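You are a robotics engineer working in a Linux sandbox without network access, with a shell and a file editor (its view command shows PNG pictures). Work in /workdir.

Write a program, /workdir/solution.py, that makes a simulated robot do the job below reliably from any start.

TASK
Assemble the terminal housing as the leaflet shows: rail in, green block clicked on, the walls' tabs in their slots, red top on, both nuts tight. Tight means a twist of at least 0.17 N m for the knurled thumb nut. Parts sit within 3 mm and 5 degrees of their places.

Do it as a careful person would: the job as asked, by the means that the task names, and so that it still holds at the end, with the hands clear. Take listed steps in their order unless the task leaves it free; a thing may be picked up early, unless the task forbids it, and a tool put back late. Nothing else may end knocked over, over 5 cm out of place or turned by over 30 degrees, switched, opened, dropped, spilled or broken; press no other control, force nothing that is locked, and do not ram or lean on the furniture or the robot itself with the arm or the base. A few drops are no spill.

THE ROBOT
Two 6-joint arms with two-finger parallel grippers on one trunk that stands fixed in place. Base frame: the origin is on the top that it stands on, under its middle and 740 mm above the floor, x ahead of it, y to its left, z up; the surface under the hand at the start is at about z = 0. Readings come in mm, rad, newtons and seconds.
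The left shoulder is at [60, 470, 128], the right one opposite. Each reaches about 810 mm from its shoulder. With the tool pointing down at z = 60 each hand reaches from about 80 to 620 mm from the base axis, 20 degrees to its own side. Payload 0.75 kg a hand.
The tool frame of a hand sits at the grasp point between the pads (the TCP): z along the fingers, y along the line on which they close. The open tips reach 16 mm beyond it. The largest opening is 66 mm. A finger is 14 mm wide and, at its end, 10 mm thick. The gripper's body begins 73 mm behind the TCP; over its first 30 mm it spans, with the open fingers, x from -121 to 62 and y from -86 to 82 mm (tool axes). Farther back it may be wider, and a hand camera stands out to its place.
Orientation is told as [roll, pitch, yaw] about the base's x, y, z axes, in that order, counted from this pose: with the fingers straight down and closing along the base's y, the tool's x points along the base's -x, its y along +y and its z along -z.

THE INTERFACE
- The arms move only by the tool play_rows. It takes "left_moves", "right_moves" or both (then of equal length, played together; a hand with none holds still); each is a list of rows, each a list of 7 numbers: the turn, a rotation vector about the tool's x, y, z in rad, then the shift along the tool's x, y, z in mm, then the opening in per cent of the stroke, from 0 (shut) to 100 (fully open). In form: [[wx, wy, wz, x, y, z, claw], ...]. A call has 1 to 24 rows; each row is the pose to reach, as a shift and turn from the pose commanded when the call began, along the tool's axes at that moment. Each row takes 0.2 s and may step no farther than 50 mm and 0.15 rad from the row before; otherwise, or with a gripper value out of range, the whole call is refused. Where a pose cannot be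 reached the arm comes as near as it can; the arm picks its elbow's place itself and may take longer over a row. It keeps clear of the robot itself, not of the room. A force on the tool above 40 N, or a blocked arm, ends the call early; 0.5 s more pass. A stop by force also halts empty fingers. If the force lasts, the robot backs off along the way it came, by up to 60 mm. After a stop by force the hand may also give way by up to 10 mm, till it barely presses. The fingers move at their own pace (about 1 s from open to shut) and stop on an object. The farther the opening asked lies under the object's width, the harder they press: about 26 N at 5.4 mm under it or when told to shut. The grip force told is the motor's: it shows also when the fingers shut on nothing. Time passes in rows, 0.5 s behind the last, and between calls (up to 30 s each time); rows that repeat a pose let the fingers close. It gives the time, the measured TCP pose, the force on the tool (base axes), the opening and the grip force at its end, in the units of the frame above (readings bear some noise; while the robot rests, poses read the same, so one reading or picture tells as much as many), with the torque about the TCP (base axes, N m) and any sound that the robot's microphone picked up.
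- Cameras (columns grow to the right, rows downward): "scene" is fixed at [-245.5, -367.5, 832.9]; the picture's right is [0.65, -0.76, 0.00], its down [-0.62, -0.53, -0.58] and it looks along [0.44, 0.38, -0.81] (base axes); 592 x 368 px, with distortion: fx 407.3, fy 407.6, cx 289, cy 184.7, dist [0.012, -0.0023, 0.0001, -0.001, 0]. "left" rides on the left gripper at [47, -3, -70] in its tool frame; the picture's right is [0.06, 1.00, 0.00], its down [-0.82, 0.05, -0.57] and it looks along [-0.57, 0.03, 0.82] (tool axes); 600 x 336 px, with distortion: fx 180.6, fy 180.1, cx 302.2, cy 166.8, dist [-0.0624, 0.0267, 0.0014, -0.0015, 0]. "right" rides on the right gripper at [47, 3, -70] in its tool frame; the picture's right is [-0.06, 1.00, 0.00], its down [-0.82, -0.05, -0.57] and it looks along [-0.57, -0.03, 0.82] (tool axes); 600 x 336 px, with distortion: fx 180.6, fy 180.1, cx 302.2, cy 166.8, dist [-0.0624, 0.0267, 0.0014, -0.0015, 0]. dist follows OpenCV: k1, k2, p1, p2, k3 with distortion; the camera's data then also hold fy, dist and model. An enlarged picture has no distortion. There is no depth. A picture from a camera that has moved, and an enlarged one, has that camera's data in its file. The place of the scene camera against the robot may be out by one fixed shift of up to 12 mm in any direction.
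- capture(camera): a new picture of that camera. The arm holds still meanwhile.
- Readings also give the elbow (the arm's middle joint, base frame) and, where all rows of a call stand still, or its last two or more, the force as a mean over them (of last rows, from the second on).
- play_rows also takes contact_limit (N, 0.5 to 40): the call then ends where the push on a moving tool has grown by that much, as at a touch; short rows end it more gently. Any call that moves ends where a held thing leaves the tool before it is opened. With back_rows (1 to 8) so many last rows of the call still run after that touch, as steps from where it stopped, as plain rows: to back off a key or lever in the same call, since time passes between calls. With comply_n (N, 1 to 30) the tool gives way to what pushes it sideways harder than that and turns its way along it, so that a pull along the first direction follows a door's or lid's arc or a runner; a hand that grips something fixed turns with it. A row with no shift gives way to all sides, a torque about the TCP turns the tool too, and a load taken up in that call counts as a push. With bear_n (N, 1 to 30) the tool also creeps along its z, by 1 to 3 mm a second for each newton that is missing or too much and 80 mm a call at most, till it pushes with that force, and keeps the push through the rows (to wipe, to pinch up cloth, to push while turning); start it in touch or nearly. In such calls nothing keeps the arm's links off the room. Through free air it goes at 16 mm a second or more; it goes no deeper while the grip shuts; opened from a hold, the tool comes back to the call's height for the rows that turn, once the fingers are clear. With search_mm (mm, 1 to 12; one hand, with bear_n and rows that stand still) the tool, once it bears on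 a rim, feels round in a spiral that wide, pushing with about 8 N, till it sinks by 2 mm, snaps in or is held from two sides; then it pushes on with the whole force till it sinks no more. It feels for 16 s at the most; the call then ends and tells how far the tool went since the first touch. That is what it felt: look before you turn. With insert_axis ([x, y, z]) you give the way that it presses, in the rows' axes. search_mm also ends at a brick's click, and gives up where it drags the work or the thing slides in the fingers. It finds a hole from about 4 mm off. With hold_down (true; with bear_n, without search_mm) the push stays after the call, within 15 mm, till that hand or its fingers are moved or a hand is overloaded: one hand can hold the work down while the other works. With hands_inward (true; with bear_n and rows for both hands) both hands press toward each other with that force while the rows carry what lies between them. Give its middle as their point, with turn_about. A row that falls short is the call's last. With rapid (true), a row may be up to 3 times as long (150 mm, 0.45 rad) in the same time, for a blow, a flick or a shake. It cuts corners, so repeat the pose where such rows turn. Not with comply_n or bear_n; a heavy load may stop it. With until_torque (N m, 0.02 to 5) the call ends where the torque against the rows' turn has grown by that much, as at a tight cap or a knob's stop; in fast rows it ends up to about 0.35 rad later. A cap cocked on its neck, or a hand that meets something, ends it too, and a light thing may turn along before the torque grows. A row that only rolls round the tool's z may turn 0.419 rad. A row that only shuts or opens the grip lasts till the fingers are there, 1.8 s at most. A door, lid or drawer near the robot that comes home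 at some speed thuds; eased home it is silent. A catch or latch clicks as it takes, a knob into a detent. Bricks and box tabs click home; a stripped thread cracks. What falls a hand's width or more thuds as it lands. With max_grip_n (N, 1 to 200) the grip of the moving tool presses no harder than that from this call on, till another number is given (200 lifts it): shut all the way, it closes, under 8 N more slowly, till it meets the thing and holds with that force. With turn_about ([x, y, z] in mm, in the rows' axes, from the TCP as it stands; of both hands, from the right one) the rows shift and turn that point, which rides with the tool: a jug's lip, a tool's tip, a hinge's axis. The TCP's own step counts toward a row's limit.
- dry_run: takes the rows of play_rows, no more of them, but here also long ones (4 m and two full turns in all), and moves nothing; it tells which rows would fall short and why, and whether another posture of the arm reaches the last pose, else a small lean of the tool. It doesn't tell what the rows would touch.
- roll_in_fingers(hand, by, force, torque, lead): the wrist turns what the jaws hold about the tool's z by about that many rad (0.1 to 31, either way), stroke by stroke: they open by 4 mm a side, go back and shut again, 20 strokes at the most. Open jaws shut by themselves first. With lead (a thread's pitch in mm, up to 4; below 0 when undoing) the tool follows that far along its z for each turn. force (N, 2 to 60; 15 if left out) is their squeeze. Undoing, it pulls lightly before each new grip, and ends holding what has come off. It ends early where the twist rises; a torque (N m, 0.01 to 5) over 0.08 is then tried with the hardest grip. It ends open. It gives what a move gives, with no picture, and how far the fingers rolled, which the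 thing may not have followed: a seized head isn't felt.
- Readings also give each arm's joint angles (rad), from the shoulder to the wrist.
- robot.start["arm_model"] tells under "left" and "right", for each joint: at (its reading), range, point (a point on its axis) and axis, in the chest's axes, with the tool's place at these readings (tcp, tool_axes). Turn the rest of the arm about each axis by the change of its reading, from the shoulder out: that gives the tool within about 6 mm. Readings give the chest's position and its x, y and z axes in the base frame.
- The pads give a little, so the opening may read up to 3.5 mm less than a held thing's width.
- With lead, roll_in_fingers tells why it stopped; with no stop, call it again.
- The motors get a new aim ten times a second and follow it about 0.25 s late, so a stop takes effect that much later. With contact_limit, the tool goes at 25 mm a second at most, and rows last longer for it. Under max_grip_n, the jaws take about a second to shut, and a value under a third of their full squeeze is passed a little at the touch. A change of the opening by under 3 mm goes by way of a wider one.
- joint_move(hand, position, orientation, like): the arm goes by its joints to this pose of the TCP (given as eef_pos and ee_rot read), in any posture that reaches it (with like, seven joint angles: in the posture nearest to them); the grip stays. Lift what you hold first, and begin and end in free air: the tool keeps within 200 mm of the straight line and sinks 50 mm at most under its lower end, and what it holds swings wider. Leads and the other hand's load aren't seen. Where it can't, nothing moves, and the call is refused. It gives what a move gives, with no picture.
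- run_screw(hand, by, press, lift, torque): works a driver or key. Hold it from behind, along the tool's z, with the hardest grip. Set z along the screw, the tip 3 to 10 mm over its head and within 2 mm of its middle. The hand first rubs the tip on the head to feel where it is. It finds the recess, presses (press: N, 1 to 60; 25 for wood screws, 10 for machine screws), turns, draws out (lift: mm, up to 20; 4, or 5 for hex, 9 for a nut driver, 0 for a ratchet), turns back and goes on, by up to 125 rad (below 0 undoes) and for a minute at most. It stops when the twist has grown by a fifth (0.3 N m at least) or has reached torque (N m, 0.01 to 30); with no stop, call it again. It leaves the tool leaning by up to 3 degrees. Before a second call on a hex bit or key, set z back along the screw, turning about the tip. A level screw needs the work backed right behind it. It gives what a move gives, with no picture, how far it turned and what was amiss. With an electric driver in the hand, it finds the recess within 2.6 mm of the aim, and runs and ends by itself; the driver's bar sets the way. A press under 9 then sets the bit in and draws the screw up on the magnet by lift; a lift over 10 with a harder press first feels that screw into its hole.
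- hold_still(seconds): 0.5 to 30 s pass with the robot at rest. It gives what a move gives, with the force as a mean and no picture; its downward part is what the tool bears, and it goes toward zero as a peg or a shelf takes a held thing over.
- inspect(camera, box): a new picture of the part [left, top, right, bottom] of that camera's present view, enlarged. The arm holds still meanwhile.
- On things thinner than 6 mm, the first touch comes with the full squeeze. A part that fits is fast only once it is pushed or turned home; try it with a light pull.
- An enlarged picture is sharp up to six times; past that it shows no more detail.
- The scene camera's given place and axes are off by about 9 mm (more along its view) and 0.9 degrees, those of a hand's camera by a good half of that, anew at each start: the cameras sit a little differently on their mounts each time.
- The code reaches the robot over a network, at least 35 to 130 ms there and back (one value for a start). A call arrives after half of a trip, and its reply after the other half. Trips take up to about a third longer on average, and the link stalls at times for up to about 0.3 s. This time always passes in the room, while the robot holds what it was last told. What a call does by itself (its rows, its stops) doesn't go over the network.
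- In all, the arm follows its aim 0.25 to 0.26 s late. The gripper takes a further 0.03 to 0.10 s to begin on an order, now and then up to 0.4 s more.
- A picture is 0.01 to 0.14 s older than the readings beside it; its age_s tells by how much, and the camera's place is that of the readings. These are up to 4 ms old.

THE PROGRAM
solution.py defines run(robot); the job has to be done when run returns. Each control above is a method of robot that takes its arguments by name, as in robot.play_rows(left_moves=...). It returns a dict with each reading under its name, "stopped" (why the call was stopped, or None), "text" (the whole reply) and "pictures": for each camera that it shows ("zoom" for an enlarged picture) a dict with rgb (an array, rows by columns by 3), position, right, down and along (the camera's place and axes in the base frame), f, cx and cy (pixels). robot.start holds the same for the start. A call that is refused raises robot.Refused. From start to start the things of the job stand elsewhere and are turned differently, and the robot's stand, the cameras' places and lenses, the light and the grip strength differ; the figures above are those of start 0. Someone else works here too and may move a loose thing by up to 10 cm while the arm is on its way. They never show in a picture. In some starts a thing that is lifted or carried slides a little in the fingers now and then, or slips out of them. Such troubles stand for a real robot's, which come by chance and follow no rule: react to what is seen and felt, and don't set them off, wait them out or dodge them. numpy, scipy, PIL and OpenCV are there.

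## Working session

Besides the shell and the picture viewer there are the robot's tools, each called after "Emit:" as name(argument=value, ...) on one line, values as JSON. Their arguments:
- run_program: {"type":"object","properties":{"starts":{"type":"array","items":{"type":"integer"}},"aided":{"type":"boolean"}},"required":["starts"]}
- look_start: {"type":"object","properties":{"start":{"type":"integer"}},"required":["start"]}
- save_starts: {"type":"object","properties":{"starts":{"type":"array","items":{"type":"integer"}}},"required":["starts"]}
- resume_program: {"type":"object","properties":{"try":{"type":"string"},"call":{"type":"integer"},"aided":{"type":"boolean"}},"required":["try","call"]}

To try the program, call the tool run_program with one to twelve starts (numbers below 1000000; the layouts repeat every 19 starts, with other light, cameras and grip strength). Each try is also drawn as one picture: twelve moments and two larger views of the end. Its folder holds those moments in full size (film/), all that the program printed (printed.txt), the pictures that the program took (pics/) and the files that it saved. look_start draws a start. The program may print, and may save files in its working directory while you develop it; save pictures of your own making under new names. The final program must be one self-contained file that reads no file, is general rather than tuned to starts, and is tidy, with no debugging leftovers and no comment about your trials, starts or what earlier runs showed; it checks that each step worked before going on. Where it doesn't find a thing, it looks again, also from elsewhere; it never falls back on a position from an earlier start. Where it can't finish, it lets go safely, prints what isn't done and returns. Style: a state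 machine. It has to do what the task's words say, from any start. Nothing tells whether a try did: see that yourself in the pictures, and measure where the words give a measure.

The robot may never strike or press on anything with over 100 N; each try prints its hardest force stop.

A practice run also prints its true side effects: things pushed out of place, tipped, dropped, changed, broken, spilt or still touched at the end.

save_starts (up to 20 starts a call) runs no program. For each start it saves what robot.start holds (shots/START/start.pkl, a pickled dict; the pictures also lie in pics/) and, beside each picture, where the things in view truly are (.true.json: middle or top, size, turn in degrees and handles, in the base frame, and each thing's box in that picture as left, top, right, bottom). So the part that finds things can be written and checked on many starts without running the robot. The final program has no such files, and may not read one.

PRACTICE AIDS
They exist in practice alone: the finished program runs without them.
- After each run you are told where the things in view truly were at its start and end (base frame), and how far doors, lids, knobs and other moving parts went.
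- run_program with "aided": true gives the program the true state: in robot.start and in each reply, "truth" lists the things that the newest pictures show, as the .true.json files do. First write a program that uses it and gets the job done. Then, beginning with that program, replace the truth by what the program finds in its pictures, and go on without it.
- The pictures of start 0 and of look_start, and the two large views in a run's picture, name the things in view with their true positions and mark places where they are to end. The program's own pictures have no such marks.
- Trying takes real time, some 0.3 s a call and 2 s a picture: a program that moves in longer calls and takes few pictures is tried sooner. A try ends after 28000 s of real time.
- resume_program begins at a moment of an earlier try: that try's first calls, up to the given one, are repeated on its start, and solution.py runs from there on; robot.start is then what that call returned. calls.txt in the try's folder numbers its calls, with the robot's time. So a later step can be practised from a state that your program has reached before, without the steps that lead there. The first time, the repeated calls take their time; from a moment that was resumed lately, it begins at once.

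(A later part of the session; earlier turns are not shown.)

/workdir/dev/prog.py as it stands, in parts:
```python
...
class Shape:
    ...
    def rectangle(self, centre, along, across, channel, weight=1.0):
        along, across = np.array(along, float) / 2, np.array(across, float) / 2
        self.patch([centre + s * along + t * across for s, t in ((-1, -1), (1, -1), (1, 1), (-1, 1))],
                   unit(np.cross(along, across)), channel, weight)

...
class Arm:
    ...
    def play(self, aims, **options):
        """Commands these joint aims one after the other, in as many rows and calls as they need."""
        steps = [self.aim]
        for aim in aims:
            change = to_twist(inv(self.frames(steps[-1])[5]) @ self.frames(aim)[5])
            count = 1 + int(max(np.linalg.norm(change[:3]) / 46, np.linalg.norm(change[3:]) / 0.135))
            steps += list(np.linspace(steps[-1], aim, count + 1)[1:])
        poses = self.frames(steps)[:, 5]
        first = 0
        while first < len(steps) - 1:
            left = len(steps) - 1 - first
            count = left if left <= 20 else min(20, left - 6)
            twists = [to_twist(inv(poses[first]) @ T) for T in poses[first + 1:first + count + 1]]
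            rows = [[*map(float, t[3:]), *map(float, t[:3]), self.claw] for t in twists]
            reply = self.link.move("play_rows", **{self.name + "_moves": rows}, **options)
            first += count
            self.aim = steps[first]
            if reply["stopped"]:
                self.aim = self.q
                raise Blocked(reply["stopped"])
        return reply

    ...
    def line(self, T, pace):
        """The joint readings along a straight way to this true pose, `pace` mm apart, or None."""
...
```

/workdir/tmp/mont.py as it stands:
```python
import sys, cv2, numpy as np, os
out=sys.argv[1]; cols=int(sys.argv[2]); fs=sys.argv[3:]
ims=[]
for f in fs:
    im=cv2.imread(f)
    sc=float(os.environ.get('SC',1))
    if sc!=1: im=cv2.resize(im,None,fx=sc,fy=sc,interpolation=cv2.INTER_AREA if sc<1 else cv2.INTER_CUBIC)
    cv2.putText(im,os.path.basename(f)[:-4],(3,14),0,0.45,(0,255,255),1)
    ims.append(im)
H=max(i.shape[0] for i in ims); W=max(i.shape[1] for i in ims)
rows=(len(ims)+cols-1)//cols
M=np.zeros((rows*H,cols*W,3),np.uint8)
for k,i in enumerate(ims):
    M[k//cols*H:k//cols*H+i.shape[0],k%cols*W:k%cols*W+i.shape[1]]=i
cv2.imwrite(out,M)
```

```bash
cd /workdir; grep -v "   settle" runs/018_start0/notes.txt | cut -c1-170 | awk 'NR>18' | head -150
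```

```text
60 locate rail 1.00 [237.4 -351.7] 0.19
60 locate block 1.00 [376.2 -57.0] 33.60
60 locate wall 0.96 [246.5 255.9] -72.44
60 locate wall 1.00 [344.0 227.8] 96.35
60 locate top 0.99 [324.2 -218.5] -1.37
60 locate nut 0.92 [321.0 -137.6] -0.00
60 locate nut 1.00 [71.9 -217.3] -0.00
60 == CHOOSE
60 == FETCH rail right 0.95 
63 check rail right 0.99 [-0.1 -0.8 -0.6 0.0 -0.1 -0.2]
65 check rail right 0.98 [0.0 -0.3 -0.2 0.0 -0.2 0.0]
68 check rail right 0.96 [0.2 0.0 -0.1 0.0 -0.2 -0.0]
69 grip 34.20 25.90 [0.0 -0.2 -0.3]
70 == BRING
71 hold rail 0.96 [-0.2 -0.1 0.6 -0.1 -0.5 -0.1]
79 relate rail 1 [99.7 100.0] [85.3 95.6] [0.2 0.2 0.5 -0.2 0.6 0.1] base [-0.1 0.0 -0.0]
79 == ALIGN
82 relate rail 1 [96.9 90.5] [76.6 96.2] [0.1 0.1 -0.3 -0.2 0.2 0.0] base [0.1 -0.1 -0.0]
82 relate rail 3 [96.9 90.5] [78.5 94.9] [0.1 0.1 -0.3 -0.1 0.2 0.0] base [0.3 -0.1 -0.0]
87 settled 0.38 [-0.3 -0.1 -0.9]
87 == INSERT
88 in 57.73 [0.1 0.9]
90 press 4 -0.54 [1.1 0.4] []
91 press 9 -0.52 [1.1 0.4] []
93 relate rail 1 [96.9 95.8] [85.5 89.3] [0.4 -0.8 0.3 -0.3 0.2 0.0] base [-0.4 0.2 -0.0]
93 sits [-0.7 -0.3 -0.2 -0.3 -0.0 0.0]
93 == RELEASE
97 == VERIFY
99 relate rail 1 [98.7 100.0] [89.2 95.4] [-0.1 -0.4 -0.1 -0.1 0.0 -0.1] base [-0.1 -0.4 0.1]
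99 sits [-0.1 -0.4 -0.1 -0.1 0.0 -0.1]
99 verified rail [-0.1 -0.4 -0.1 -0.1 0.0 -0.1]
99 == CHOOSE
99 == FETCH block right 0.12 
101 check block right 1.00 [0.3 -0.2 0.3 -0.0 -0.0 0.2]
103 check block right 1.00 [0.0 0.3 -0.1 0.0 0.1 -0.0]
106 check block right 1.00 [0.2 -0.1 0.2 0.1 0.0 -0.0]
107 grip 43.00 26.40 [0.6 0.1 -0.9]
108 == BRING
109 hold block 0.97 [0.5 0.1 -0.2 -0.2 0.2 -0.1]
113 relate block 1 [94.7 98.5] [97.0 95.3] [-0.0 0.2 0.2 -0.2 0.1 -0.1] base [0.0 -0.1 -0.0]
113 == ALIGN
116 relate block 1 [89.8 90.7] [98.3 92.7] [-0.2 -0.3 -0.0 -0.2 0.1 0.0] base [0.1 0.0 -0.0]
121 settled 1.26 [1.1 0.6 0.9]
121 == INSERT
122 in 2.67 [0.4 0.3]
123 press 4 0.11 [1.4 0.6] [heard: snap]
124 press 9 0.11 [1.5 0.6] [heard: snap]
124 == RELEASE
128 == VERIFY
130 relate block 1 [94.7 95.4] [94.7 99.7] [-0.9 0.3 0.1 -0.1 -0.1 0.2] base [-0.3 0.2 0.0]
130 sits [-0.9 0.3 0.1 -0.1 -0.1 0.2]
130 verified block [-0.9 0.3 0.1 -0.1 -0.1 0.2]
130 == CHOOSE
130 == FETCH wall left 0.96 
133 check wall left 1.00 [-0.4 0.2 -0.1 0.1 -0.0 -0.1]
135 check wall left 0.86 [0.0 -0.3 0.0 0.0 -0.0 0.0]
138 check wall left 0.87 [0.4 -0.3 0.0 -0.1 -0.0 -0.1]
141 grip 1.10 25.90 [0.9 -0.4 0.8]
142 == BRING
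143 hold wall 0.92 [0.4 0.1 1.4 -2.9 -0.2 -0.1]
148 relate wall 1 [91.2 93.1] [67.5 91.7] [0.4 -2.4 -0.5 -2.9 0.2 -0.0] base [-0.0 0.2 0.0]
148 relate wall 3 [92.0 93.0] [69.2 91.7] [0.4 -2.4 -0.5 -2.9 0.2 0.0] base [-0.0 0.5 0.0]
152 relate wall 1 [88.8 88.6] [96.7 86.2] [-0.1 -0.1 0.8 -0.1 0.2 0.1] base [0.0 0.0 -0.0]
152 == ALIGN
155 relate wall 1 [88.4 86.2] [93.6 94.5] [-0.2 -0.2 -0.1 -0.2 0.0 -0.0] base [-0.1 -0.0 0.0]
160 settled 1.86 [-1.8 0.3 -1.4]
160 == INSERT
161 in 8.01 [-2.5 0.0]
162 nudge 4.00 [0.7 -0.7]
163 press 4 0.69 [0.7 -0.6] []
164 press 9 -0.07 [0.7 -0.8] []
166 relate wall 1 [84.6 76.7] [97.2 94.3] [0.7 0.2 0.2 -0.0 0.1 0.0] base [0.5 0.2 -0.1]
166 sits [-0.2 -0.5 0.1 0.0 0.3 0.0]
166 == RELEASE
170 == VERIFY
172 relate wall 1 [83.0 84.9] [84.4 97.9] [-0.4 0.0 0.1 0.1 0.2 0.1] base [0.0 -0.1 -0.0]
172 sits [-0.4 0.0 0.1 0.1 0.2 0.1]
172 verified wall [-0.4 0.0 0.1 0.1 0.2 0.1]
172 == CHOOSE
172 == FETCH wall left 1.02 
174 check wall left 0.97 [0.4 0.2 -0.1 -0.1 -0.0 -0.0]
176 check wall left 0.88 [-0.0 0.1 -0.2 0.0 -0.0 -0.1]
179 check wall left 0.84 [0.0 0.2 0.0 0.1 0.0 0.0]
180 grip 0.70 26.20 [0.3 -0.6 -0.0]
181 == BRING
182 hold wall 0.89 [-0.0 0.2 1.1 -2.8 -0.4 -0.0]
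188 relate wall 1 [85.7 86.1] [66.7 87.9] [-0.9 3.1 2.5 2.9 -0.6 0.1] base [0.2 0.2 -0.1]
188 relate wall 3 [86.2 85.4] [66.7 87.9] [-0.9 3.1 2.5 2.9 -0.7 0.1] base [0.3 0.3 -0.2]
192 relate wall 1 [83.8 80.4] [94.0 99.2] [0.4 -0.0 -1.5 -0.0 -0.2 0.1] base [0.3 0.0 -0.1]
192 == ALIGN
195 relate wall 1 [82.5 71.4] [98.5 99.2] [0.1 0.2 1.1 0.1 0.0 0.0] base [0.1 0.0 -0.0]
200 settled 0.53 [-0.2 0.5 -0.1]
200 == INSERT
201 in 2.87 [0.7 -0.2]
202 press 4 0.37 [0.5 -0.4] []
203 press 9 0.25 [0.5 -0.4] []
205 relate wall 1 [79.8 74.7] [98.6 99.6] [0.2 -0.1 -0.2 0.0 -0.1 0.1] base [0.1 0.1 -0.1]
205 sits [1.0 0.3 0.1 0.0 -0.4 0.1]
205 == RELEASE
209 == VERIFY
211 relate wall 1 [77.6 80.6] [91.7 99.5] [0.9 -0.1 -0.2 -0.2 -0.4 0.1] base [-0.6 0.2 -0.1]
211 sits [0.9 -0.1 -0.2 -0.2 -0.4 0.1]
211 verified wall [0.9 -0.1 -0.2 -0.2 -0.4 0.1]
211 == CHOOSE
211 == FETCH top right 0.12 
214 check top right 0.99 [0.2 -0.2 -0.5 0.0 0.0 -0.1]
216 check top right 0.99 [0.0 0.2 -0.4 0.0 0.1 0.0]
219 check top right 0.96 [-0.0 0.1 -0.5 0.0 0.1 -0.1]
221 grip 15.60 25.90 [0.2 0.1 -1.0]
222 == BRING
223 hold top 1.00 [-0.0 -0.0 0.5 -0.1 0.2 0.0]
228 relate top 1 [85.7 0.0] [87.8 91.3] [-0.0 0.4 -0.0 0.4 -0.1 -0.2] base [0.2 -0.2 0.1]
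228 == ALIGN
231 relate top 1 [77.0 0.0] [92.3 98.2] [-0.3 -0.1 0.1 0.1 -0.1 0.0] base [0.1 -0.2 0.1]
233 settled 0.54 [-0.3 -0.5 -0.4]
233 == INSERT
234 in 1.65 [1.4 0.3]
235 press 4 -0.09 [0.6 -0.1] []
236 press 9 -0.09 [0.7 -0.1] []
238 relate top 1 [92.4 0.0] [90.0 99.5] [-0.2 0.3 0.0 0.6 0.1 -0.2] base [0.2 -0.2 0.1]
238 sits [-0.7 0.2 -0.1 0.5 -0.1 -0.2]
238 == RELEASE
242 == VERIFY
244 relate top 1 [90.3 0.0] [90.6 96.4] [-2.0 0.0 -0.0 0.3 0.1 -0.3] base [1.2 0.1 0.1]
244 sits [-2.0 0.0 -0.0 0.3 0.1 -0.3]
244 verified top [-2.0 0.0 -0.0 0.3 0.1 -0.3]
244 == CHOOSE
244 == FETCH nut right 0.86 
246 check nut right 0.84 [-0.6 -0.2 0.5 0.0 0.0 -0.0]
248 check nut right 0.74 [-0.2 -0.1 0.6 0.0 0.0 0.0]
251 check nut right 0.80 [-0.0 -0.3 0.7 0.0 -0.0 -0.0]
252 grip 22.70 26.30 [-1.2 -0.1 1.2]
253 == BRING
254 hold nut 0.93 [-0.2 0.1 0.2 0.2 0.1 0.0]
259 relate nut 1 [83.0 75.3] [100.0 97.4] [0.5 -0.8 -0.2 1.5 -0.0 0.1] base [-1.0 0.3 -0.1]
259 == ALIGN
262 relate nut 1 [80.8 82.1] [100.0 100.0] [0.4 0.2 0.2 1.6 -0.1 -0.0] base [-0.2 -0.0 -0.0]
264 settled 0.41 [-0.2 -0.4 -0.6]
264 == INSERT
265 in 6.22 [1.3 -0.5]
265 == THREAD
268 thread 6.24 4.96 4.96 2.74
268 == SCREW
273 relate nut 1 [70.9 78.7] [100.0 94.5] [0.1 -0.6 0.2 0.4 -0.0 0.0] base [0.0 -0.0 -0.3]
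276 stroke 5.68 2.74 0.12 22.50 None
276 == SCREW
281 relate nut 1 [75.0 77.9] [100.0 100.0] [0.0 -0.7 -0.8 0.5 0.1 0.0] base [0.1 -0.2 -0.1]
285 stroke 4.93 2.75 0.08 22.30 None
285 == SCREW
290 relate nut 1 [76.0 75.7] [100.0 100.0] [0.1 -0.8 -0.7 0.5 0.0 -0.0] base [-0.1 -0.1 0.0]
```

```bash
cd /workdir && awk '$1>=285' runs/018_start0/notes.txt | grep -E "stroke|!!|tighten|thread" | cut -c1-150; echo; awk '/== THREAD/{f=1} f' runs/018_start1/notes.txt | grep -E "stroke|!!|tighten|thread|verified" | cut -c1-150; grep -E "settled|^[0-9]+ in |nudge|!!" runs/018_start1/notes.txt | cut -c1-100 | head -30
```

```text
285 stroke 4.93 2.75 0.08 22.30 None
294 stroke 4.27 2.74 0.09 21.60 None
302 stroke 2.94 2.74 0.09 21.60 None
311 stroke 2.42 0.00 0.11 21.30 None
312 stroke 2.42 2.75 0.10 21.30 None
322 stroke 1.14 0.01 0.09 21.40 None
323 stroke 1.14 2.18 -0.32 21.70 stopped in row 16 (right hand): the torque grew by the amount asked; the commanded pose is now the measured one
340 tighten 0.08 [0.06 0.07 0.01 -0.03 0.02 -0.02 0.02 0.07 0.15 0.27] 21.40
352 stroke 0.81 -2.51 -0.18 21.70 stopped in row 3 (right hand): the torque grew by the amount asked; the commanded pose is now the measured one
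372 tighten 0.08 [0.09 0.05 0.05 0.02 0.01 -0.00 0.01 0.01 0.12 0.16] 21.40
383 stroke 0.79 -2.53 -0.23 21.50 stopped in row 3 (right hand): the torque grew by the amount asked; the commanded pose is now the measured one
403 tighten 0.08 [0.06 0.04 0.03 -0.01 0.01 -0.04 0.02 0.07 0.17 0.25] 21.50
412 stroke 0.83 -2.52 -0.30 21.90 stopped in row 3 (right hand): the torque grew by the amount asked; the commanded pose is now the measured one
432 tighten 0.08 [0.08 0.05 0.05 0.02 -0.02 0.02 -0.02 -0.07 0.09 0.16] 21.80
441 stroke 0.92 -2.50 -0.25 21.50 stopped in row 3 (right hand): the torque grew by the amount asked; the commanded pose is now the measured one
461 tighten 0.09 [0.07 0.06 0.09 0.05 0.01 0.03 -0.03 -0.06 -0.06 0.03] 21.50
471 stroke 0.80 -2.51 -0.31 21.70 stopped in row 3 (right hand): the torque grew by the amount asked; the commanded pose is now the measured one
491 tighten 0.09 [0.05 -0.02 0.05 -0.03 -0.01 -0.01 -0.01 -0.09 0.01 0.07] 21.40
499 stroke 0.84 -2.51 -0.23 21.70 stopped in row 3 (right hand): the torque grew by the amount asked; the commanded pose is now the measured one
519 tighten 0.09 [0.09 0.08 0.05 0.04 0.01 -0.03 -0.04 -0.01 0.15 0.18] 21.30
527 stroke 0.73 -2.50 -0.29 22.00 stopped in row 3 (right hand): the torque grew by the amount asked; the commanded pose is now the measured one
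547 tighten 0.08 [0.08 0.10 0.07 0.05 0.02 0.02 0.03 -0.08 0.02 0.10] 21.70
557 stroke 0.84 -2.50 -0.30 21.60 stopped in row 3 (right hand): the torque grew by the amount asked; the commanded pose is now the measured one
576 tighten 0.08 [0.06 0.03 0.06 0.04 0.01 0.02 -0.02 0.10 0.13 0.23] 21.20
576 !! SCREW the nut does not run down

271 thread 7.21 6.00 6.20 2.74
280 stroke 5.71 2.74 0.11 21.50 None
289 stroke 5.10 2.75 0.02 21.30 None
300 stroke 4.24 2.75 0.06 21.50 None
310 stroke 3.31 2.75 0.09 21.50 None
321 stroke 2.39 -0.00 0.15 21.40 None
322 stroke 2.39 2.75 0.13 21.50 None
330 stroke 1.63 -0.00 0.16 21.50 None
331 stroke 1.63 2.52 -0.23 21.60 stopped in row 18 (left hand): the torque grew by the amount asked; the commanded pose is now the measured one
340 !! TIGHTEN the fingers did not close on the nut
358 !! SCREW the fingers did not close on the nut
370 !! SCREW stopped in row 3 (left hand): the force on the tool passed its limit at 54 N (the readings are from after the stop); the commanded pose i
389 stroke 0.70 -2.25 -0.46 21.40 stopped in row 6 (left hand): the torque grew by the amount asked; the commanded pose is now the measured one
401 tighten 0.08 [0.21 0.26 0.27] 22.70
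407 verified nut [-0.3 -0.4 0.8 -0.1 -0.3 -0.0]
438 thread 6.54 5.54 5.54 2.75
448 stroke 5.72 2.74 0.06 21.20 None
457 stroke 4.89 2.76 0.13 21.20 None
465 stroke 4.08 2.75 0.04 21.60 None
475 stroke 3.18 2.75 0.10 21.40 None
484 stroke 2.27 0.00 0.15 21.30 None
485 stroke 2.27 2.75 0.11 21.30 None
495 stroke 1.39 0.01 0.13 21.30 None
496 stroke 1.39 2.74 -0.18 21.40 stopped in row 19 (right hand): the torque grew by the amount asked; the commanded pose is now the measured one
517 tighten 0.08 [0.10 0.06 -0.00 0.01 0.01 -0.05 -0.09 0.09 0.18 0.27] 21.30
529 stroke 0.70 -2.76 -0.29 21.30 stopped in row 3 (right hand): the torque grew by the amount asked; the commanded pose is now the measured one
543 tighten 0.08 [0.01 0.17 0.25 0.33] 21.50
549 verified nut [-0.3 -0.2 0.4 0.4 -0.2 -0.0]
88 settled 0.24 [0.0 0.1 -0.4]
89 in 57.75 [0.4 -0.3]
125 settled 0.53 [-0.4 -0.2 -0.8]
126 in 2.81 [1.1 -0.1]
158 settled 0.40 [-0.1 0.2 -1.5]
159 in 1.37 [0.3 0.5]
197 settled 0.42 [0.3 0.1 0.6]
198 in 2.34 [0.7 -0.3]
229 settled 0.35 [0.1 -0.3 -0.4]
230 in 3.90 [0.3 -0.5]
267 settled 0.37 [0.2 0.3 -0.4]
268 in 7.31 [1.4 -0.4]
340 !! TIGHTEN the fingers did not close on the nut
358 !! SCREW the fingers did not close on the nut
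370 !! SCREW stopped in row 3 (left hand): the force on the tool passed its limit at 54 N (the readi
434 settled 0.35 [0.2 -0.2 -0.8]
435 in 6.54 [1.4 -0.0]
```

View /workdir/runs/018_start1/film.png

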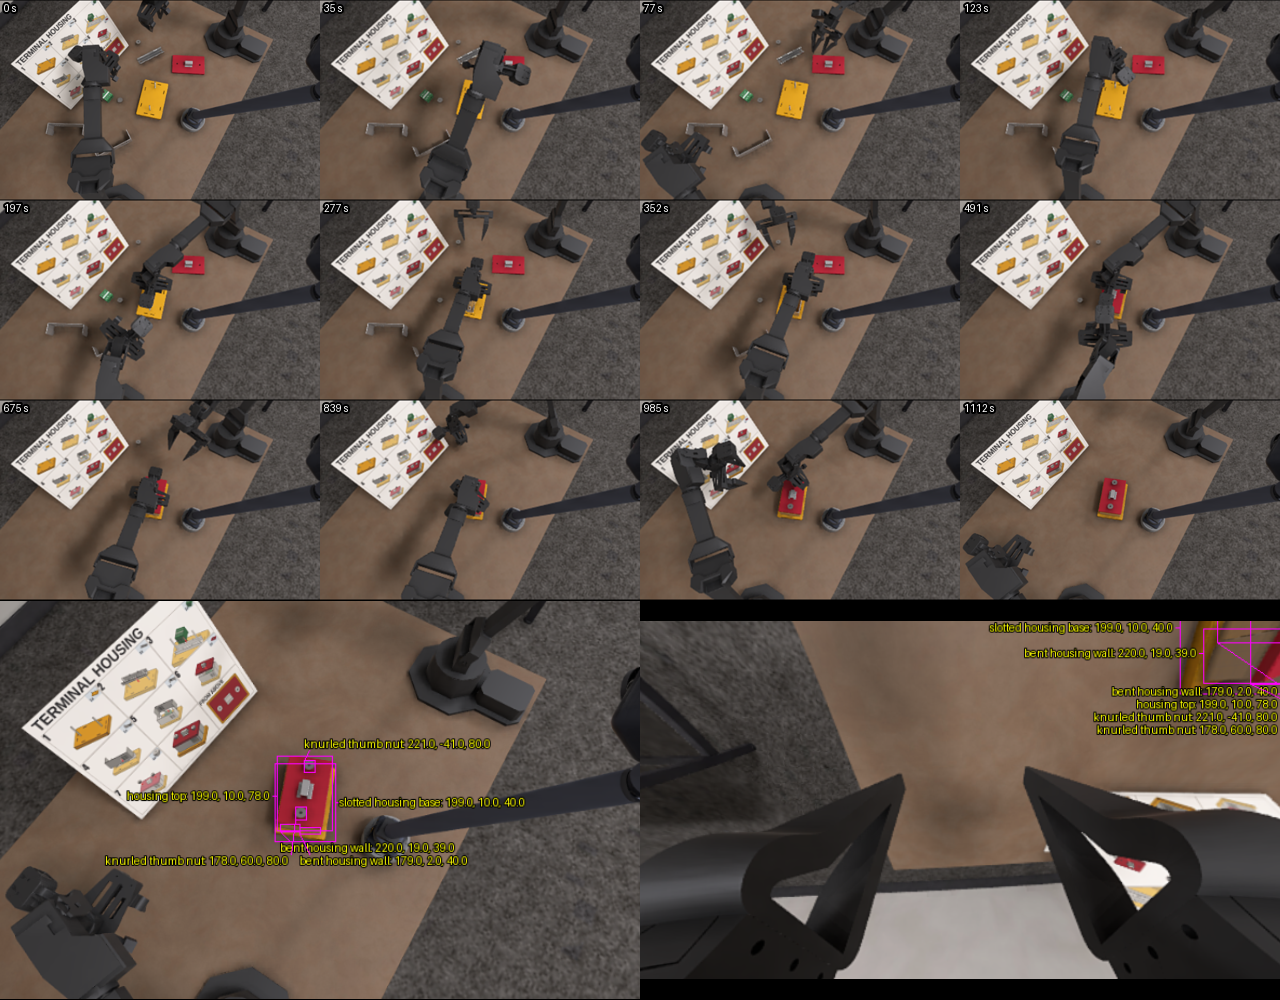

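```bash
cd /workdir && awk '$1>=322 && $1<=402' runs/018_start1/notes.txt | cut -c1-150; ls runs/018_start1 | grep -E "look_3[3-9]"; sed -n 331,372p runs/018_start1/calls.txt | tr '\n' ';' | sed 's/play_rows/p/g'
```

```text
322 stroke 2.39 2.75 0.13 21.50 None
322 == SCREW
327 relate nut 1 [78.6 88.3] [100.0 100.0] [-0.3 -0.5 -0.8 -0.0 -0.3 -0.0] base [0.3 -0.0 -0.0]
327    settle 0.71 [1.6 -20.1 22.6 -4.9 -30.7 -12.4]
330 stroke 1.63 -0.00 0.16 21.50 None
331 stroke 1.63 2.52 -0.23 21.60 stopped in row 18 (left hand): the torque grew by the amount asked; the commanded pose is now the measured one
331 == TIGHTEN
336 relate nut 1 [76.2 94.9] [0.0 85.3] [-0.0 -0.4 -1.0 0.2 -0.0 -0.0] base [-0.3 0.6 0.0]
336 relate nut 3 [77.2 94.9] [0.0 85.3] [0.0 -0.4 -1.0 0.2 0.0 0.0] base [-0.3 0.8 -0.0]
336    settle 2.15 [-0.1 -16.3 24.7 -3.5 -24.4 9.5]
337    settle 1.06 [1.1 -12.9 27.9 -2.9 -35.9 21.6]
338    settle 1.90 [1.7 -12.9 30.4 -2.8 -35.4 34.1]
340 !! TIGHTEN the fingers did not close on the nut
340 == RECOVER
344 == CHOOSE
344 == VERIFY
346 relate nut 1 [86.0 76.5] [0.0 100.0] [-0.1 -0.1 0.0 -0.1 -0.2 0.0] base [0.2 -0.2 0.1]
346 relate nut 3 [86.0 74.1] [0.0 100.0] [-0.1 -0.1 0.0 -0.1 -0.2 -0.0] base [0.3 -0.3 0.0]
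346 == SCREW
353 relate nut 1 [93.8 100.0] [100.0 100.0] [-0.2 -0.4 -0.0 0.0 -0.3 0.0] base [0.0 -0.1 -0.0]
354    settle 4.06 [-0.4 9.8 10.2 0.8 0.7 12.0]
355    settle 2.67 [-0.5 4.2 6.2 2.0 2.3 18.6]
356    settle 2.55 [-0.2 3.5 7.7 3.2 -0.9 25.5]
358 !! SCREW the fingers did not close on the nut
358 == RECOVER
362 == CHOOSE
362 == VERIFY
364 relate nut 1 [76.9 91.6] [0.0 100.0] [-0.1 -0.1 -0.1 -0.0 -0.3 -0.0] base [-0.1 0.4 0.0]
364 relate nut 3 [77.1 91.4] [0.0 100.0] [-0.1 -0.1 -0.2 -0.0 -0.3 -0.0] base [-0.2 0.4 0.0]
364 == SCREW
369 relate nut 1 [0.0 0.0] [99.5 96.3] [0.9 0.5 0.8 -0.1 0.1 -0.0] base [2.6 1.6 0.2]
369 relate nut 3 [89.8 86.5] [99.5 100.0] [-0.1 -0.4 -0.4 0.1 0.0 0.0] base [4.7 0.6 3.0]
370 !! SCREW stopped in row 3 (left hand): the force on the tool passed its limit at 54 N (the readings are from after the stop); the commanded pose i
370 == RECOVER
375 == CHOOSE
375 == VERIFY
377 relate nut 1 [96.3 86.5] [0.0 100.0] [-0.1 -0.4 0.0 0.1 -0.2 -0.0] base [0.0 -0.1 0.3]
377 relate nut 3 [96.3 87.5] [0.0 100.0] [-0.1 -0.4 0.0 0.1 -0.2 0.0] base [0.0 -0.1 0.4]
377 == SCREW
382 relate nut 1 [76.4 99.0] [100.0 100.0] [-0.3 -0.4 0.5 -0.0 -0.3 0.0] base [-0.2 0.1 0.2]
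383    settle 2.31 [7.2 -9.7 12.1 -10.7 -6.4 0.9]
384    settle 1.29 [7.4 -9.0 15.3 -20.3 -27.2 2.2]
385    settle 0.92 [13.0 -7.9 17.9 -27.6 -29.0 1.0]
389 stroke 0.70 -2.25 -0.46 21.40 stopped in row 6 (left hand): the torque grew by the amount asked; the commanded pose is now the measured one
389 == TIGHTEN
394 relate nut 1 [75.0 93.8] [100.0 100.0] [-0.5 -0.4 0.2 -0.1 -0.2 -0.0] base [-0.2 -0.1 0.0]
394    settle 3.49 [21.6 -16.3 24.6 -38.1 -20.0 2.7]
395    settle 1.42 [16.3 -15.7 25.3 -37.1 -28.4 18.9]
396    settle 0.71 [15.7 -15.7 15.8 -34.2 -21.3 34.6]
401 tighten 0.08 [0.21 0.26 0.27] 22.70
401 == RELEASE
look_336.jpg
look_346.jpg
look_353.jpg
look_364.jpg
look_369.jpg
look_377.jpg
look_382.jpg
look_394.jpg
331 679.9 s p;332 681.3 s p;333 682.6 s p;334 684.1 s p;335 684.2 s inspect;336 684.3 s inspect;337 688.8 s p;338 690.2 s p;339 693.7 s p;340 695.2 s p;341 696.6 s p;342 698.3 s p;343 700.0 s p;344 701.5 s p;345 701.6 s inspect;346 701.8 s inspect;347 712.1 s p;348 716.7 s p;349 718.8 s p;350 722.8 s p;351 724.2 s p;352 724.4 s inspect;353 724.6 s inspect;354 731.2 s p;355 732.7 s p;356 734.1 s p;357 737.2 s p;358 738.6 s p;359 740.5 s p;360 742.0 s p;361 743.6 s p;362 745.1 s p;363 745.2 s inspect;364 745.4 s inspect;365 754.9 s p;366 758.5 s p;367 760.0 s p;368 760.1 s inspect;369 760.3 s inspect;370 766.2 s p;371 767.8 s p;372 768.8 s p;
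```

```bash
cd /workdir && python3 tmp/mont.py tmp/a.png 1 runs/018_start1/look_336.jpg runs/018_start1/look_353.jpg runs/018_start1/look_369.jpg && python3 -c "
import cv2; im=cv2.imread('/workdir/tmp/a.png'); print(im.shape); cv2.imwrite('/workdir/tmp/a.png',cv2.resize(im,None,fx=.7,fy=.7,interpolation=cv2.INTER_AREA))"
```

```text
(1494, 1800, 3)
```

View /workdir/tmp/a.png

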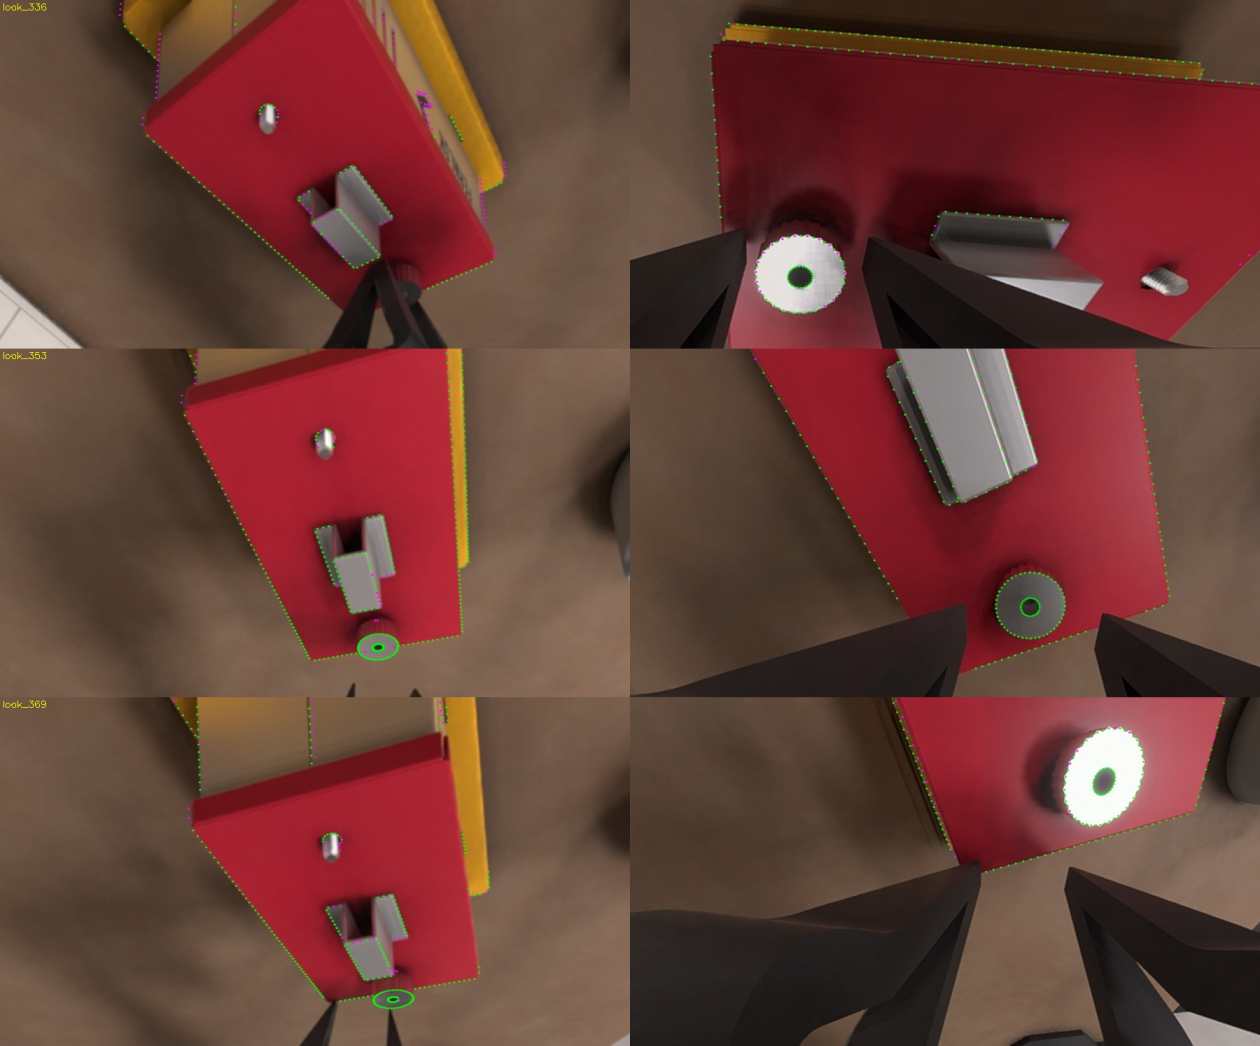

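```bash
cd /workdir && python3 - <<'EOF'
import json,numpy as np
np.set_printoptions(precision=2,suppress=True,linewidth=200)
M=[json.loads(l) for l in open('runs/018_start1/moves.txt')]
for i,m in enumerate(M):
    q0,g,q=map(np.array,m[2:5])
    if (m[1]==1 and np.abs(g-q0).max()>.06) or np.abs(g-q).max()>.03: print(i,m[0],m[1],'from',q0,'step',g-q0,'miss',g-q)
print(len(M))
EOF
```

```text
2 left 6 from [-1.02 -0.26  1.5   0.01  1.9  -1.01] step [ 0.31  0.28 -0.32  0.11 -0.1   0.34] miss [-0.   -0.02  0.03 -0.   -0.01 -0.01]
103 left 1 from [-1.27  0.32  1.58 -0.01  1.27  1.49] step [-0.52  0.    0.    1.17  0.    0.  ] miss [ 0.    0.01  0.02 -0.   -0.01  0.  ]
109 left 1 from [-1.27  0.3   1.6  -0.01  1.24 -2.78] step [-0.68  0.    0.    1.55  0.    0.  ] miss [-0.13  0.01  0.01  0.29 -0.02 -0.  ]
110 left 11 from [-1.71  0.3   1.63  0.98  1.26 -2.79] step [ 0.44 -0.03 -0.09 -0.99  0.08  0.04] miss [-0.14  0.05 -0.2   0.23  0.11 -0.01]
126 left 23 from [-1.3   0.25  1.56  0.02  1.34 -2.77] step [ 1.   -0.65  0.33 -0.03  0.31  2.47] miss [-0.02  0.04 -0.03  0.02  0.01  0.  ]
128 left 18 from [-0.28 -0.43  1.93 -0.03  1.65 -0.3 ] step [-0.37  0.91 -1.   -0.71  0.21  1.93] miss [-0.01  0.03 -0.04  0.01  0.02  0.  ]
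152 left 18 from [-0.64  0.44  0.97 -0.74  1.82  1.63] step [ 0.34 -0.83  0.92  0.73 -0.17 -1.93] miss [-0.01  0.04 -0.04  0.01  0.01  0.01]
154
```

```bash
cd /workdir && cat > tmp/fr.py <<'EOF'
import json,numpy as np,sys,glob
np.set_printoptions(precision=1,suppress=True,linewidth=200)
for run in sys.argv[1:]:
    M=[json.loads(l) for l in open(run+'/moves.txt')]
    for name in('left','right'):
        R=[m for m in M if m[0]==name]
        n=np.array([m[1] for m in R]); q0,g,q,way,aim,sag=(np.array([m[k] for m in R]) for k in range(2,8))
        ok=np.abs(g-q).max(1)<.05
        lag=(aim+sag-q)*1000   # aim (less sag) minus where it stopped
        print(run[-10:],name,len(R))
        for j in range(6):
            out=f'  j{j+1}'
            for lab,sel in(('nudge',(n==1)&ok&(np.abs(g-q0).max(1)<.06)),('glide',(n>1)&(n<9)&ok),('go',(n>=9)&ok)):
                out+=' |'+lab
                for w in(-1,1):
                    s=sel&(way[:,j]==w)
                    out+=f' {s.sum():2d}:{np.median(lag[s,j]):6.1f}±{lag[s,j].std():4.1f}' if s.sum()>1 else ' '*15
            s=(n==1)&ok&(way[:,j]==0)
            out+=f' |still {np.sqrt((((q-q0)[s,j]*1000)**2).mean()):.1f}' if s.any() else ''
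            print(out)
EOF
python3 tmp/fr.py runs/018_start0 runs/018_start1; grep "   settle" runs/018_start0/notes.txt | awk '$1<165' | cut -c1-80
```

```text
018_start0 left 46
  j1 |nudge  2:  -5.9± 0.4                |glide  6:  -5.3± 2.2  7:   3.5± 1.4 |go 12:  -4.8± 3.4  8:   5.5± 2.1 |still 0.5
  j2 |nudge                 2:   8.9± 0.8 |glide  4: -15.2± 4.0 10:   5.9± 2.1 |go 12: -11.0± 2.8  8:  14.2± 7.8 |still 0.8
  j3 |nudge  6:  -3.0± 2.3  5:  11.9± 3.5 |glide  2:  -4.9± 1.6 12:  11.9± 3.9 |go  7:  -9.8± 6.3 13:  14.5± 3.2 |still 2.2
  j4 |nudge                               |glide  4:   1.2± 1.1  9:   0.7± 1.7 |go 12:  -1.2± 3.1  7:   1.6± 1.5 |still 1.4
  j5 |nudge  2:  -7.3± 2.3                |glide 13:  -2.7± 3.4                |go 11:  -0.3± 3.4  9:   3.2± 4.3 |still 1.8
  j6 |nudge                               |glide  6:  -5.7± 1.5  7:   0.9± 3.5 |go 12:  -4.2± 4.5  8:   2.3± 4.0 |still 0.8
018_start0 right 93
  j1 |nudge 22:  -5.9± 1.5 12:   5.9± 1.1 |glide  6:  -7.8± 3.6  7:   5.1± 2.1 |go 10:  -5.6± 5.1 10:   4.4± 2.9 |still 0.4
  j2 |nudge  8: -15.0± 4.9  9:  24.6± 7.9 |glide                17:   9.0± 4.6 |go  9:  -8.1± 3.4 11:   4.0± 5.5 |still 0.9
  j3 |nudge  7:   1.5± 3.3 30:  18.9± 4.0 |glide  4:  -2.0± 4.3 14:  12.6± 2.9 |go  8:  -3.6± 9.3 11:  13.7± 3.8 |still 1.4
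  j4 |nudge                 3:   0.7± 0.7 |glide 10:  -1.9± 2.1  5:   1.2± 1.9 |go  7:  -1.1± 1.9 11:   1.8± 4.6 |still 1.7
  j5 |nudge  6:  -5.9± 3.0  7:   1.6± 4.1 |glide 15:  -6.4± 2.7  3:  -0.3± 4.4 |go  8:  -2.1± 1.8 12:   1.9± 4.2 |still 2.8
  j6 |nudge                               |glide  7:  -6.2± 5.1  8:   2.8± 2.8 |go 11:  -4.4± 3.3  9:   2.9± 8.8 |still 6.3
018_start1 left 84
  j1 |nudge 11:  -4.8± 2.2  7:   4.6± 0.9 |glide 13:  -5.2± 3.4  8:   2.6± 2.3 |go 12:  -4.8± 5.5 12:   3.2± 7.1 |still 0.6
  j2 |nudge  3: -16.6± 2.3 10:  13.5± 4.4 |glide  4: -15.1± 0.3 19:   9.9± 6.1 |go 11: -10.1±15.0 13:  10.0±10.7 |still 1.7
  j3 |nudge  9:  -5.4± 6.7 13:  15.2± 6.9 |glide  3:  15.9±12.7 20:  12.9± 7.6 |go 10:  -5.7±12.8 14:  12.7±10.7 |still 5.3
  j4 |nudge                               |glide  7:  -2.8± 2.8 14:   2.1± 2.8 |go 13:  -3.6± 6.8  7:   4.1± 4.9 |still 2.7
  j5 |nudge  3:  -4.4± 7.1  8:  -2.0± 4.7 |glide 21:  -4.8± 3.9  2:  -4.9± 4.5 |go 10:  -1.4± 7.1 14:   1.2± 6.2 |still 4.2
  j6 |nudge                               |glide 13:  -4.0± 4.6  9:   3.1± 5.9 |go 13:  -3.9± 5.6 11:   5.6± 2.9 |still 5.4
018_start1 right 70
  j1 |nudge 13:  -5.5± 1.5 12:   5.6± 0.6 |glide  8:  -6.3± 2.1  9:   4.5± 1.7 |go  9:  -3.8± 5.5 13:   4.4± 3.9 |still 0.4
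  j2 |nudge  6: -14.2± 6.8 12:  22.7± 7.1 |glide  3: -10.3± 3.0 15:  10.2± 8.1 |go 12:  -9.4± 4.0 10:   9.6± 4.3 |still 0.5
  j3 |nudge  8:  -8.2± 4.9  8:  14.3± 6.2 |glide  6:  -7.1± 3.9 12:  12.8± 7.4 |go  8:  -2.1± 6.6 14:  13.6± 4.9 |still 2.1
  j4 |nudge                 2:   6.8± 4.1 |glide  8:  -1.8± 1.1  9:   7.0± 4.0 |go  9:  -3.4± 6.6 12:   3.2± 1.9 |still 3.1
  j5 |nudge  5:  -5.2± 3.0  4:   4.6± 4.0 |glide 13:  -0.9± 4.0  5:   4.6± 2.4 |go 13:  -1.5± 4.0  9:   1.3± 3.2 |still 3.8
  j6 |nudge                               |glide 12:  -5.1± 5.3  4:   0.6± 4.4 |go 11:  -5.8± 3.9 11:   2.5± 9.1 |still 6.2
68    settle 0.53 [0.6 2.1 -0.7 1.2 -1.6 -2.5]
82    settle 1.29 [-1.9 -5.4 12.6 4.8 -8.9 -0.1]
83    settle 1.64 [-2.2 -5.0 10.8 5.9 -5.0 -0.5]
84    settle 0.69 [-1.7 -5.9 8.8 1.3 -9.5 -0.4]
85    settle 0.82 [0.2 -6.0 -0.9 1.5 0.4 2.2]
86    settle 1.20 [0.5 -2.7 -3.3 1.6 -0.4 4.5]
106    settle 0.80 [-0.3 3.9 -4.7 0.1 1.8 -0.8]
116    settle 1.05 [-0.9 4.8 -0.7 4.9 -3.9 -1.1]
117    settle 0.66 [-0.5 -0.8 -0.3 3.9 -1.2 1.4]
118    settle 1.20 [-0.8 -0.1 4.5 0.1 -0.7 2.1]
119    settle 0.72 [-1.2 -0.5 0.5 1.1 -3.5 1.4]
120    settle 1.95 [-0.8 0.1 8.7 0.2 -2.8 3.1]
138    settle 1.74 [2.8 -0.9 -5.1 -3.1 2.7 3.3]
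139    settle 1.45 [2.7 -1.2 2.7 -3.8 2.8 3.6]
140    settle 0.68 [3.9 -1.4 -2.0 -4.2 3.6 5.0]
155    settle 1.09 [-0.0 1.1 3.9 3.3 -9.0 -2.4]
156    settle 0.99 [-1.6 0.2 6.1 4.8 -4.5 -2.7]
157    settle 1.67 [-1.5 1.1 -3.8 6.2 -2.9 -1.0]
158    settle 1.85 [-1.5 1.2 8.0 3.8 -2.9 -1.4]
159    settle 0.95 [-1.9 -1.2 -0.0 2.2 -3.4 -1.4]
```

```bash
cd /workdir && cat > tmp/fr2.py <<'EOF'
import json,numpy as np,sys,cv2
runs=sys.argv[1:]
W=330; im=np.full((W*2,W*5,3),255,np.uint8)
col=[(0,0,255),(255,0,0),(0,160,0),(0,0,0),(255,0,255),(0,160,255)]
for j in range(5):
  for row in(0,1):
    o=np.array([j*W+W//2,row*W+W//2]); cv2.line(im,(j*W,o[1]),(j*W+W,o[1]),(200,200,200)); cv2.line(im,(o[0],row*W),(o[0],row*W+W),(200,200,200)); cv2.rectangle(im,(j*W,row*W),(j*W+W,row*W+W),(0,0,0))
    cv2.putText(im,f'j{j+1} '+('pull vs motion','goal step vs motion')[row],(j*W+5,row*W+15),0,.45,(0,0,0))
    for t in range(-40,41,10): cv2.circle(im,(int(o[0]+t*3.6),int(o[1])),1,(0,0,0),-1); cv2.circle(im,(int(o[0]),int(o[1]+t*3.6)),1,(0,0,0),-1)
k=0
for run in runs:
    M=[json.loads(l) for l in open(run+'/moves.txt')]
    for name in('left','right'):
        for m in M:
            if m[0]!=name or m[1]!=1: continue
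            q0,g,q,way,aim,sag=map(np.array,m[2:8])
            if np.abs(g-q0).max()>.06: continue
            for j in range(5):
                if way[j]:
                    for row,x in enumerate(((aim+sag-q0)[j],(g-q0)[j])):
                        cv2.circle(im,(int(j*W+W//2+x*3600),int(row*W+W//2-(q-q0)[j]*3600)),2,col[k%6],-1)
        k+=1
cv2.imwrite('/workdir/tmp/a.png',im)
EOF
python3 tmp/fr2.py runs/018_start0 runs/018_start1 runs/017_start0
```

```text
(no output)
```

View /workdir/tmp/a.png

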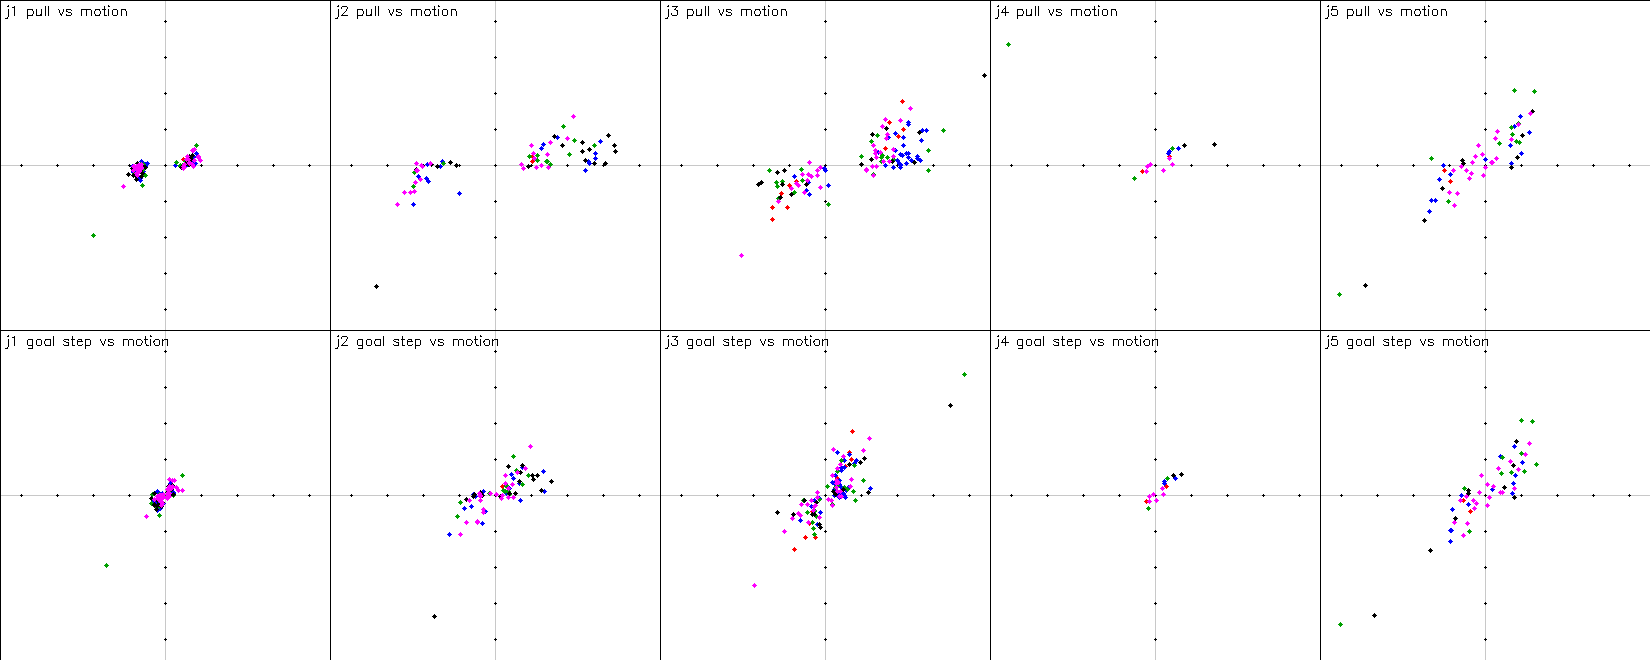

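```bash
cd /workdir && cat > tmp/fr3.py <<'EOF'
import json,numpy as np,sys,itertools
np.set_printoptions(precision=1,suppress=True,linewidth=200)
F=np.array([4.3,10,8,2.5,2.7,4.7])
data=[]
for run in sys.argv[1:]:
    M=[json.loads(l) for l in open(run+'/moves.txt')]
    for name in('left','right'):
        R=[m for m in M if m[0]==name]
        if R: data.append([(m[1],*map(np.array,m[2:8])) for m in R])
def ev(qc,qd,rf,rs,ss,show=False):
    E={'slow':[],'fast':[],'oldslow':[],'oldfast':[]}; fin=[]
    for R in data:
        x=np.c_[0*F,F,1.4*F,0*F]; P=np.array([np.diag([(.6*f)**2,(.3*f)**2,(.4*f)**2,ss**2]) for f in F])
        for n,q0,g,q,way,aim,sag in R:
            if np.abs(g-q).max()>.05: continue
            P[:,0,0]+=(qc*F)**2+(qd*F)**2*np.abs(g-q0).max()
            slow=n==1; lag=(aim+sag-q)*1000; e=np.full(6,np.nan); eo=e.copy()
            for j in range(6):
                if way[j] and way[j]*(q-q0)[j]>1e-3:
                    h=np.array([1,way[j]*(not slow),way[j]*slow,sag[j]*1000]); r=lag[j]-h@x[j]; e[j]=r; eo[j]=(g-q)[j]*1000
                    S=h@P[j]@h+((rs if slow else rf)*(F[j]+8))**2; K=P[j]@h/S; x[j]+=K*r; P[j]-=np.outer(K,K)*S
            E['slow' if slow else 'fast'].append(e); E['oldslow' if slow else 'oldfast'].append(eo)
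        fin.append(x)
    out={k:np.nanmean(np.abs(v),0) for k,v in E.items()}
    if show:
        for k,v in out.items(): print(k,v)
        for x in fin: print('c',x[:,0],'bf',x[:,1],'bs',x[:,2],'sag',x[:,3]*10)
    return out['slow'][:5].sum()+out['fast'][:5].sum()
best=min((ev(*p),p) for p in itertools.product((.02,.08,.2),(.1,.3,.6),(.15,.3),(.08,.15),(0,.2)))
print(best); ev(*best[1],show=True)
EOF
python3 tmp/fr3.py runs/018_start0 runs/018_start1 runs/017_start0 2>/dev/null
```

```text
(np.float64(33.11922620586887), (0.08, 0.1, 0.15, 0.15, 0))
slow [1.3 3.7 3.3 2.1 3.3 2.8]
fast [2.8 4.9 5.5 2.7 3.6 3.7]
oldslow [1.3 3.4 3.2 1.1 3.1 2.2]
oldfast [2.9 4.8 5.5 2.7 3.7 3.7]
c [-0.9  0.8  5.4 -0.3 -1.  -5.9] bf [ 4.4 10.4 11.2  1.4  3.   3.4] bs [ 5.2 11.8  5.9  2.6  5.4  6.6] sag [0. 0. 0. 0. 0. 0.]
c [ 5.8  6.1 12.6 -7.1  0.9 18.1] bf [4.7 9.6 8.1 1.  2.8 4.1] bs [ 5.5 13.9  8.4  2.4  3.   6.6] sag [0. 0. 0. 0. 0. 0.]
c [ -8.5  32.3 -16.1   6.2   1.6   5.1] bf [3.4 9.9 8.2 2.8 3.1 3.8] bs [ 3.1 12.   8.5  1.8  0.6  4.2] sag [0. 0. 0. 0. 0. 0.]
c [ 6.   1.3 11.3 -2.   2.5 13.2] bf [4.4 9.3 9.  3.3 2.  3.3] bs [ 5.7 15.8  8.6  4.4  2.9  7.9] sag [0. 0. 0. 0. 0. 0.]
c [-0.4 -3.6  4.   0.4 -2.2  1.9] bf [ 5.  13.8  3.4  1.5  0.1  4.3] bs [ 5.7 13.3  5.6  2.6  0.2  5.3] sag [0. 0. 0. 0. 0. 0.]
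c [ 2.9 -3.3  5.2 -0.6  0.3  0.7] bf [4.9 8.1 9.2 2.6 2.6 4.8] bs [ 6.  14.  11.2  3.5  3.8  6.6] sag [0. 0. 0. 0. 0. 0.]
```

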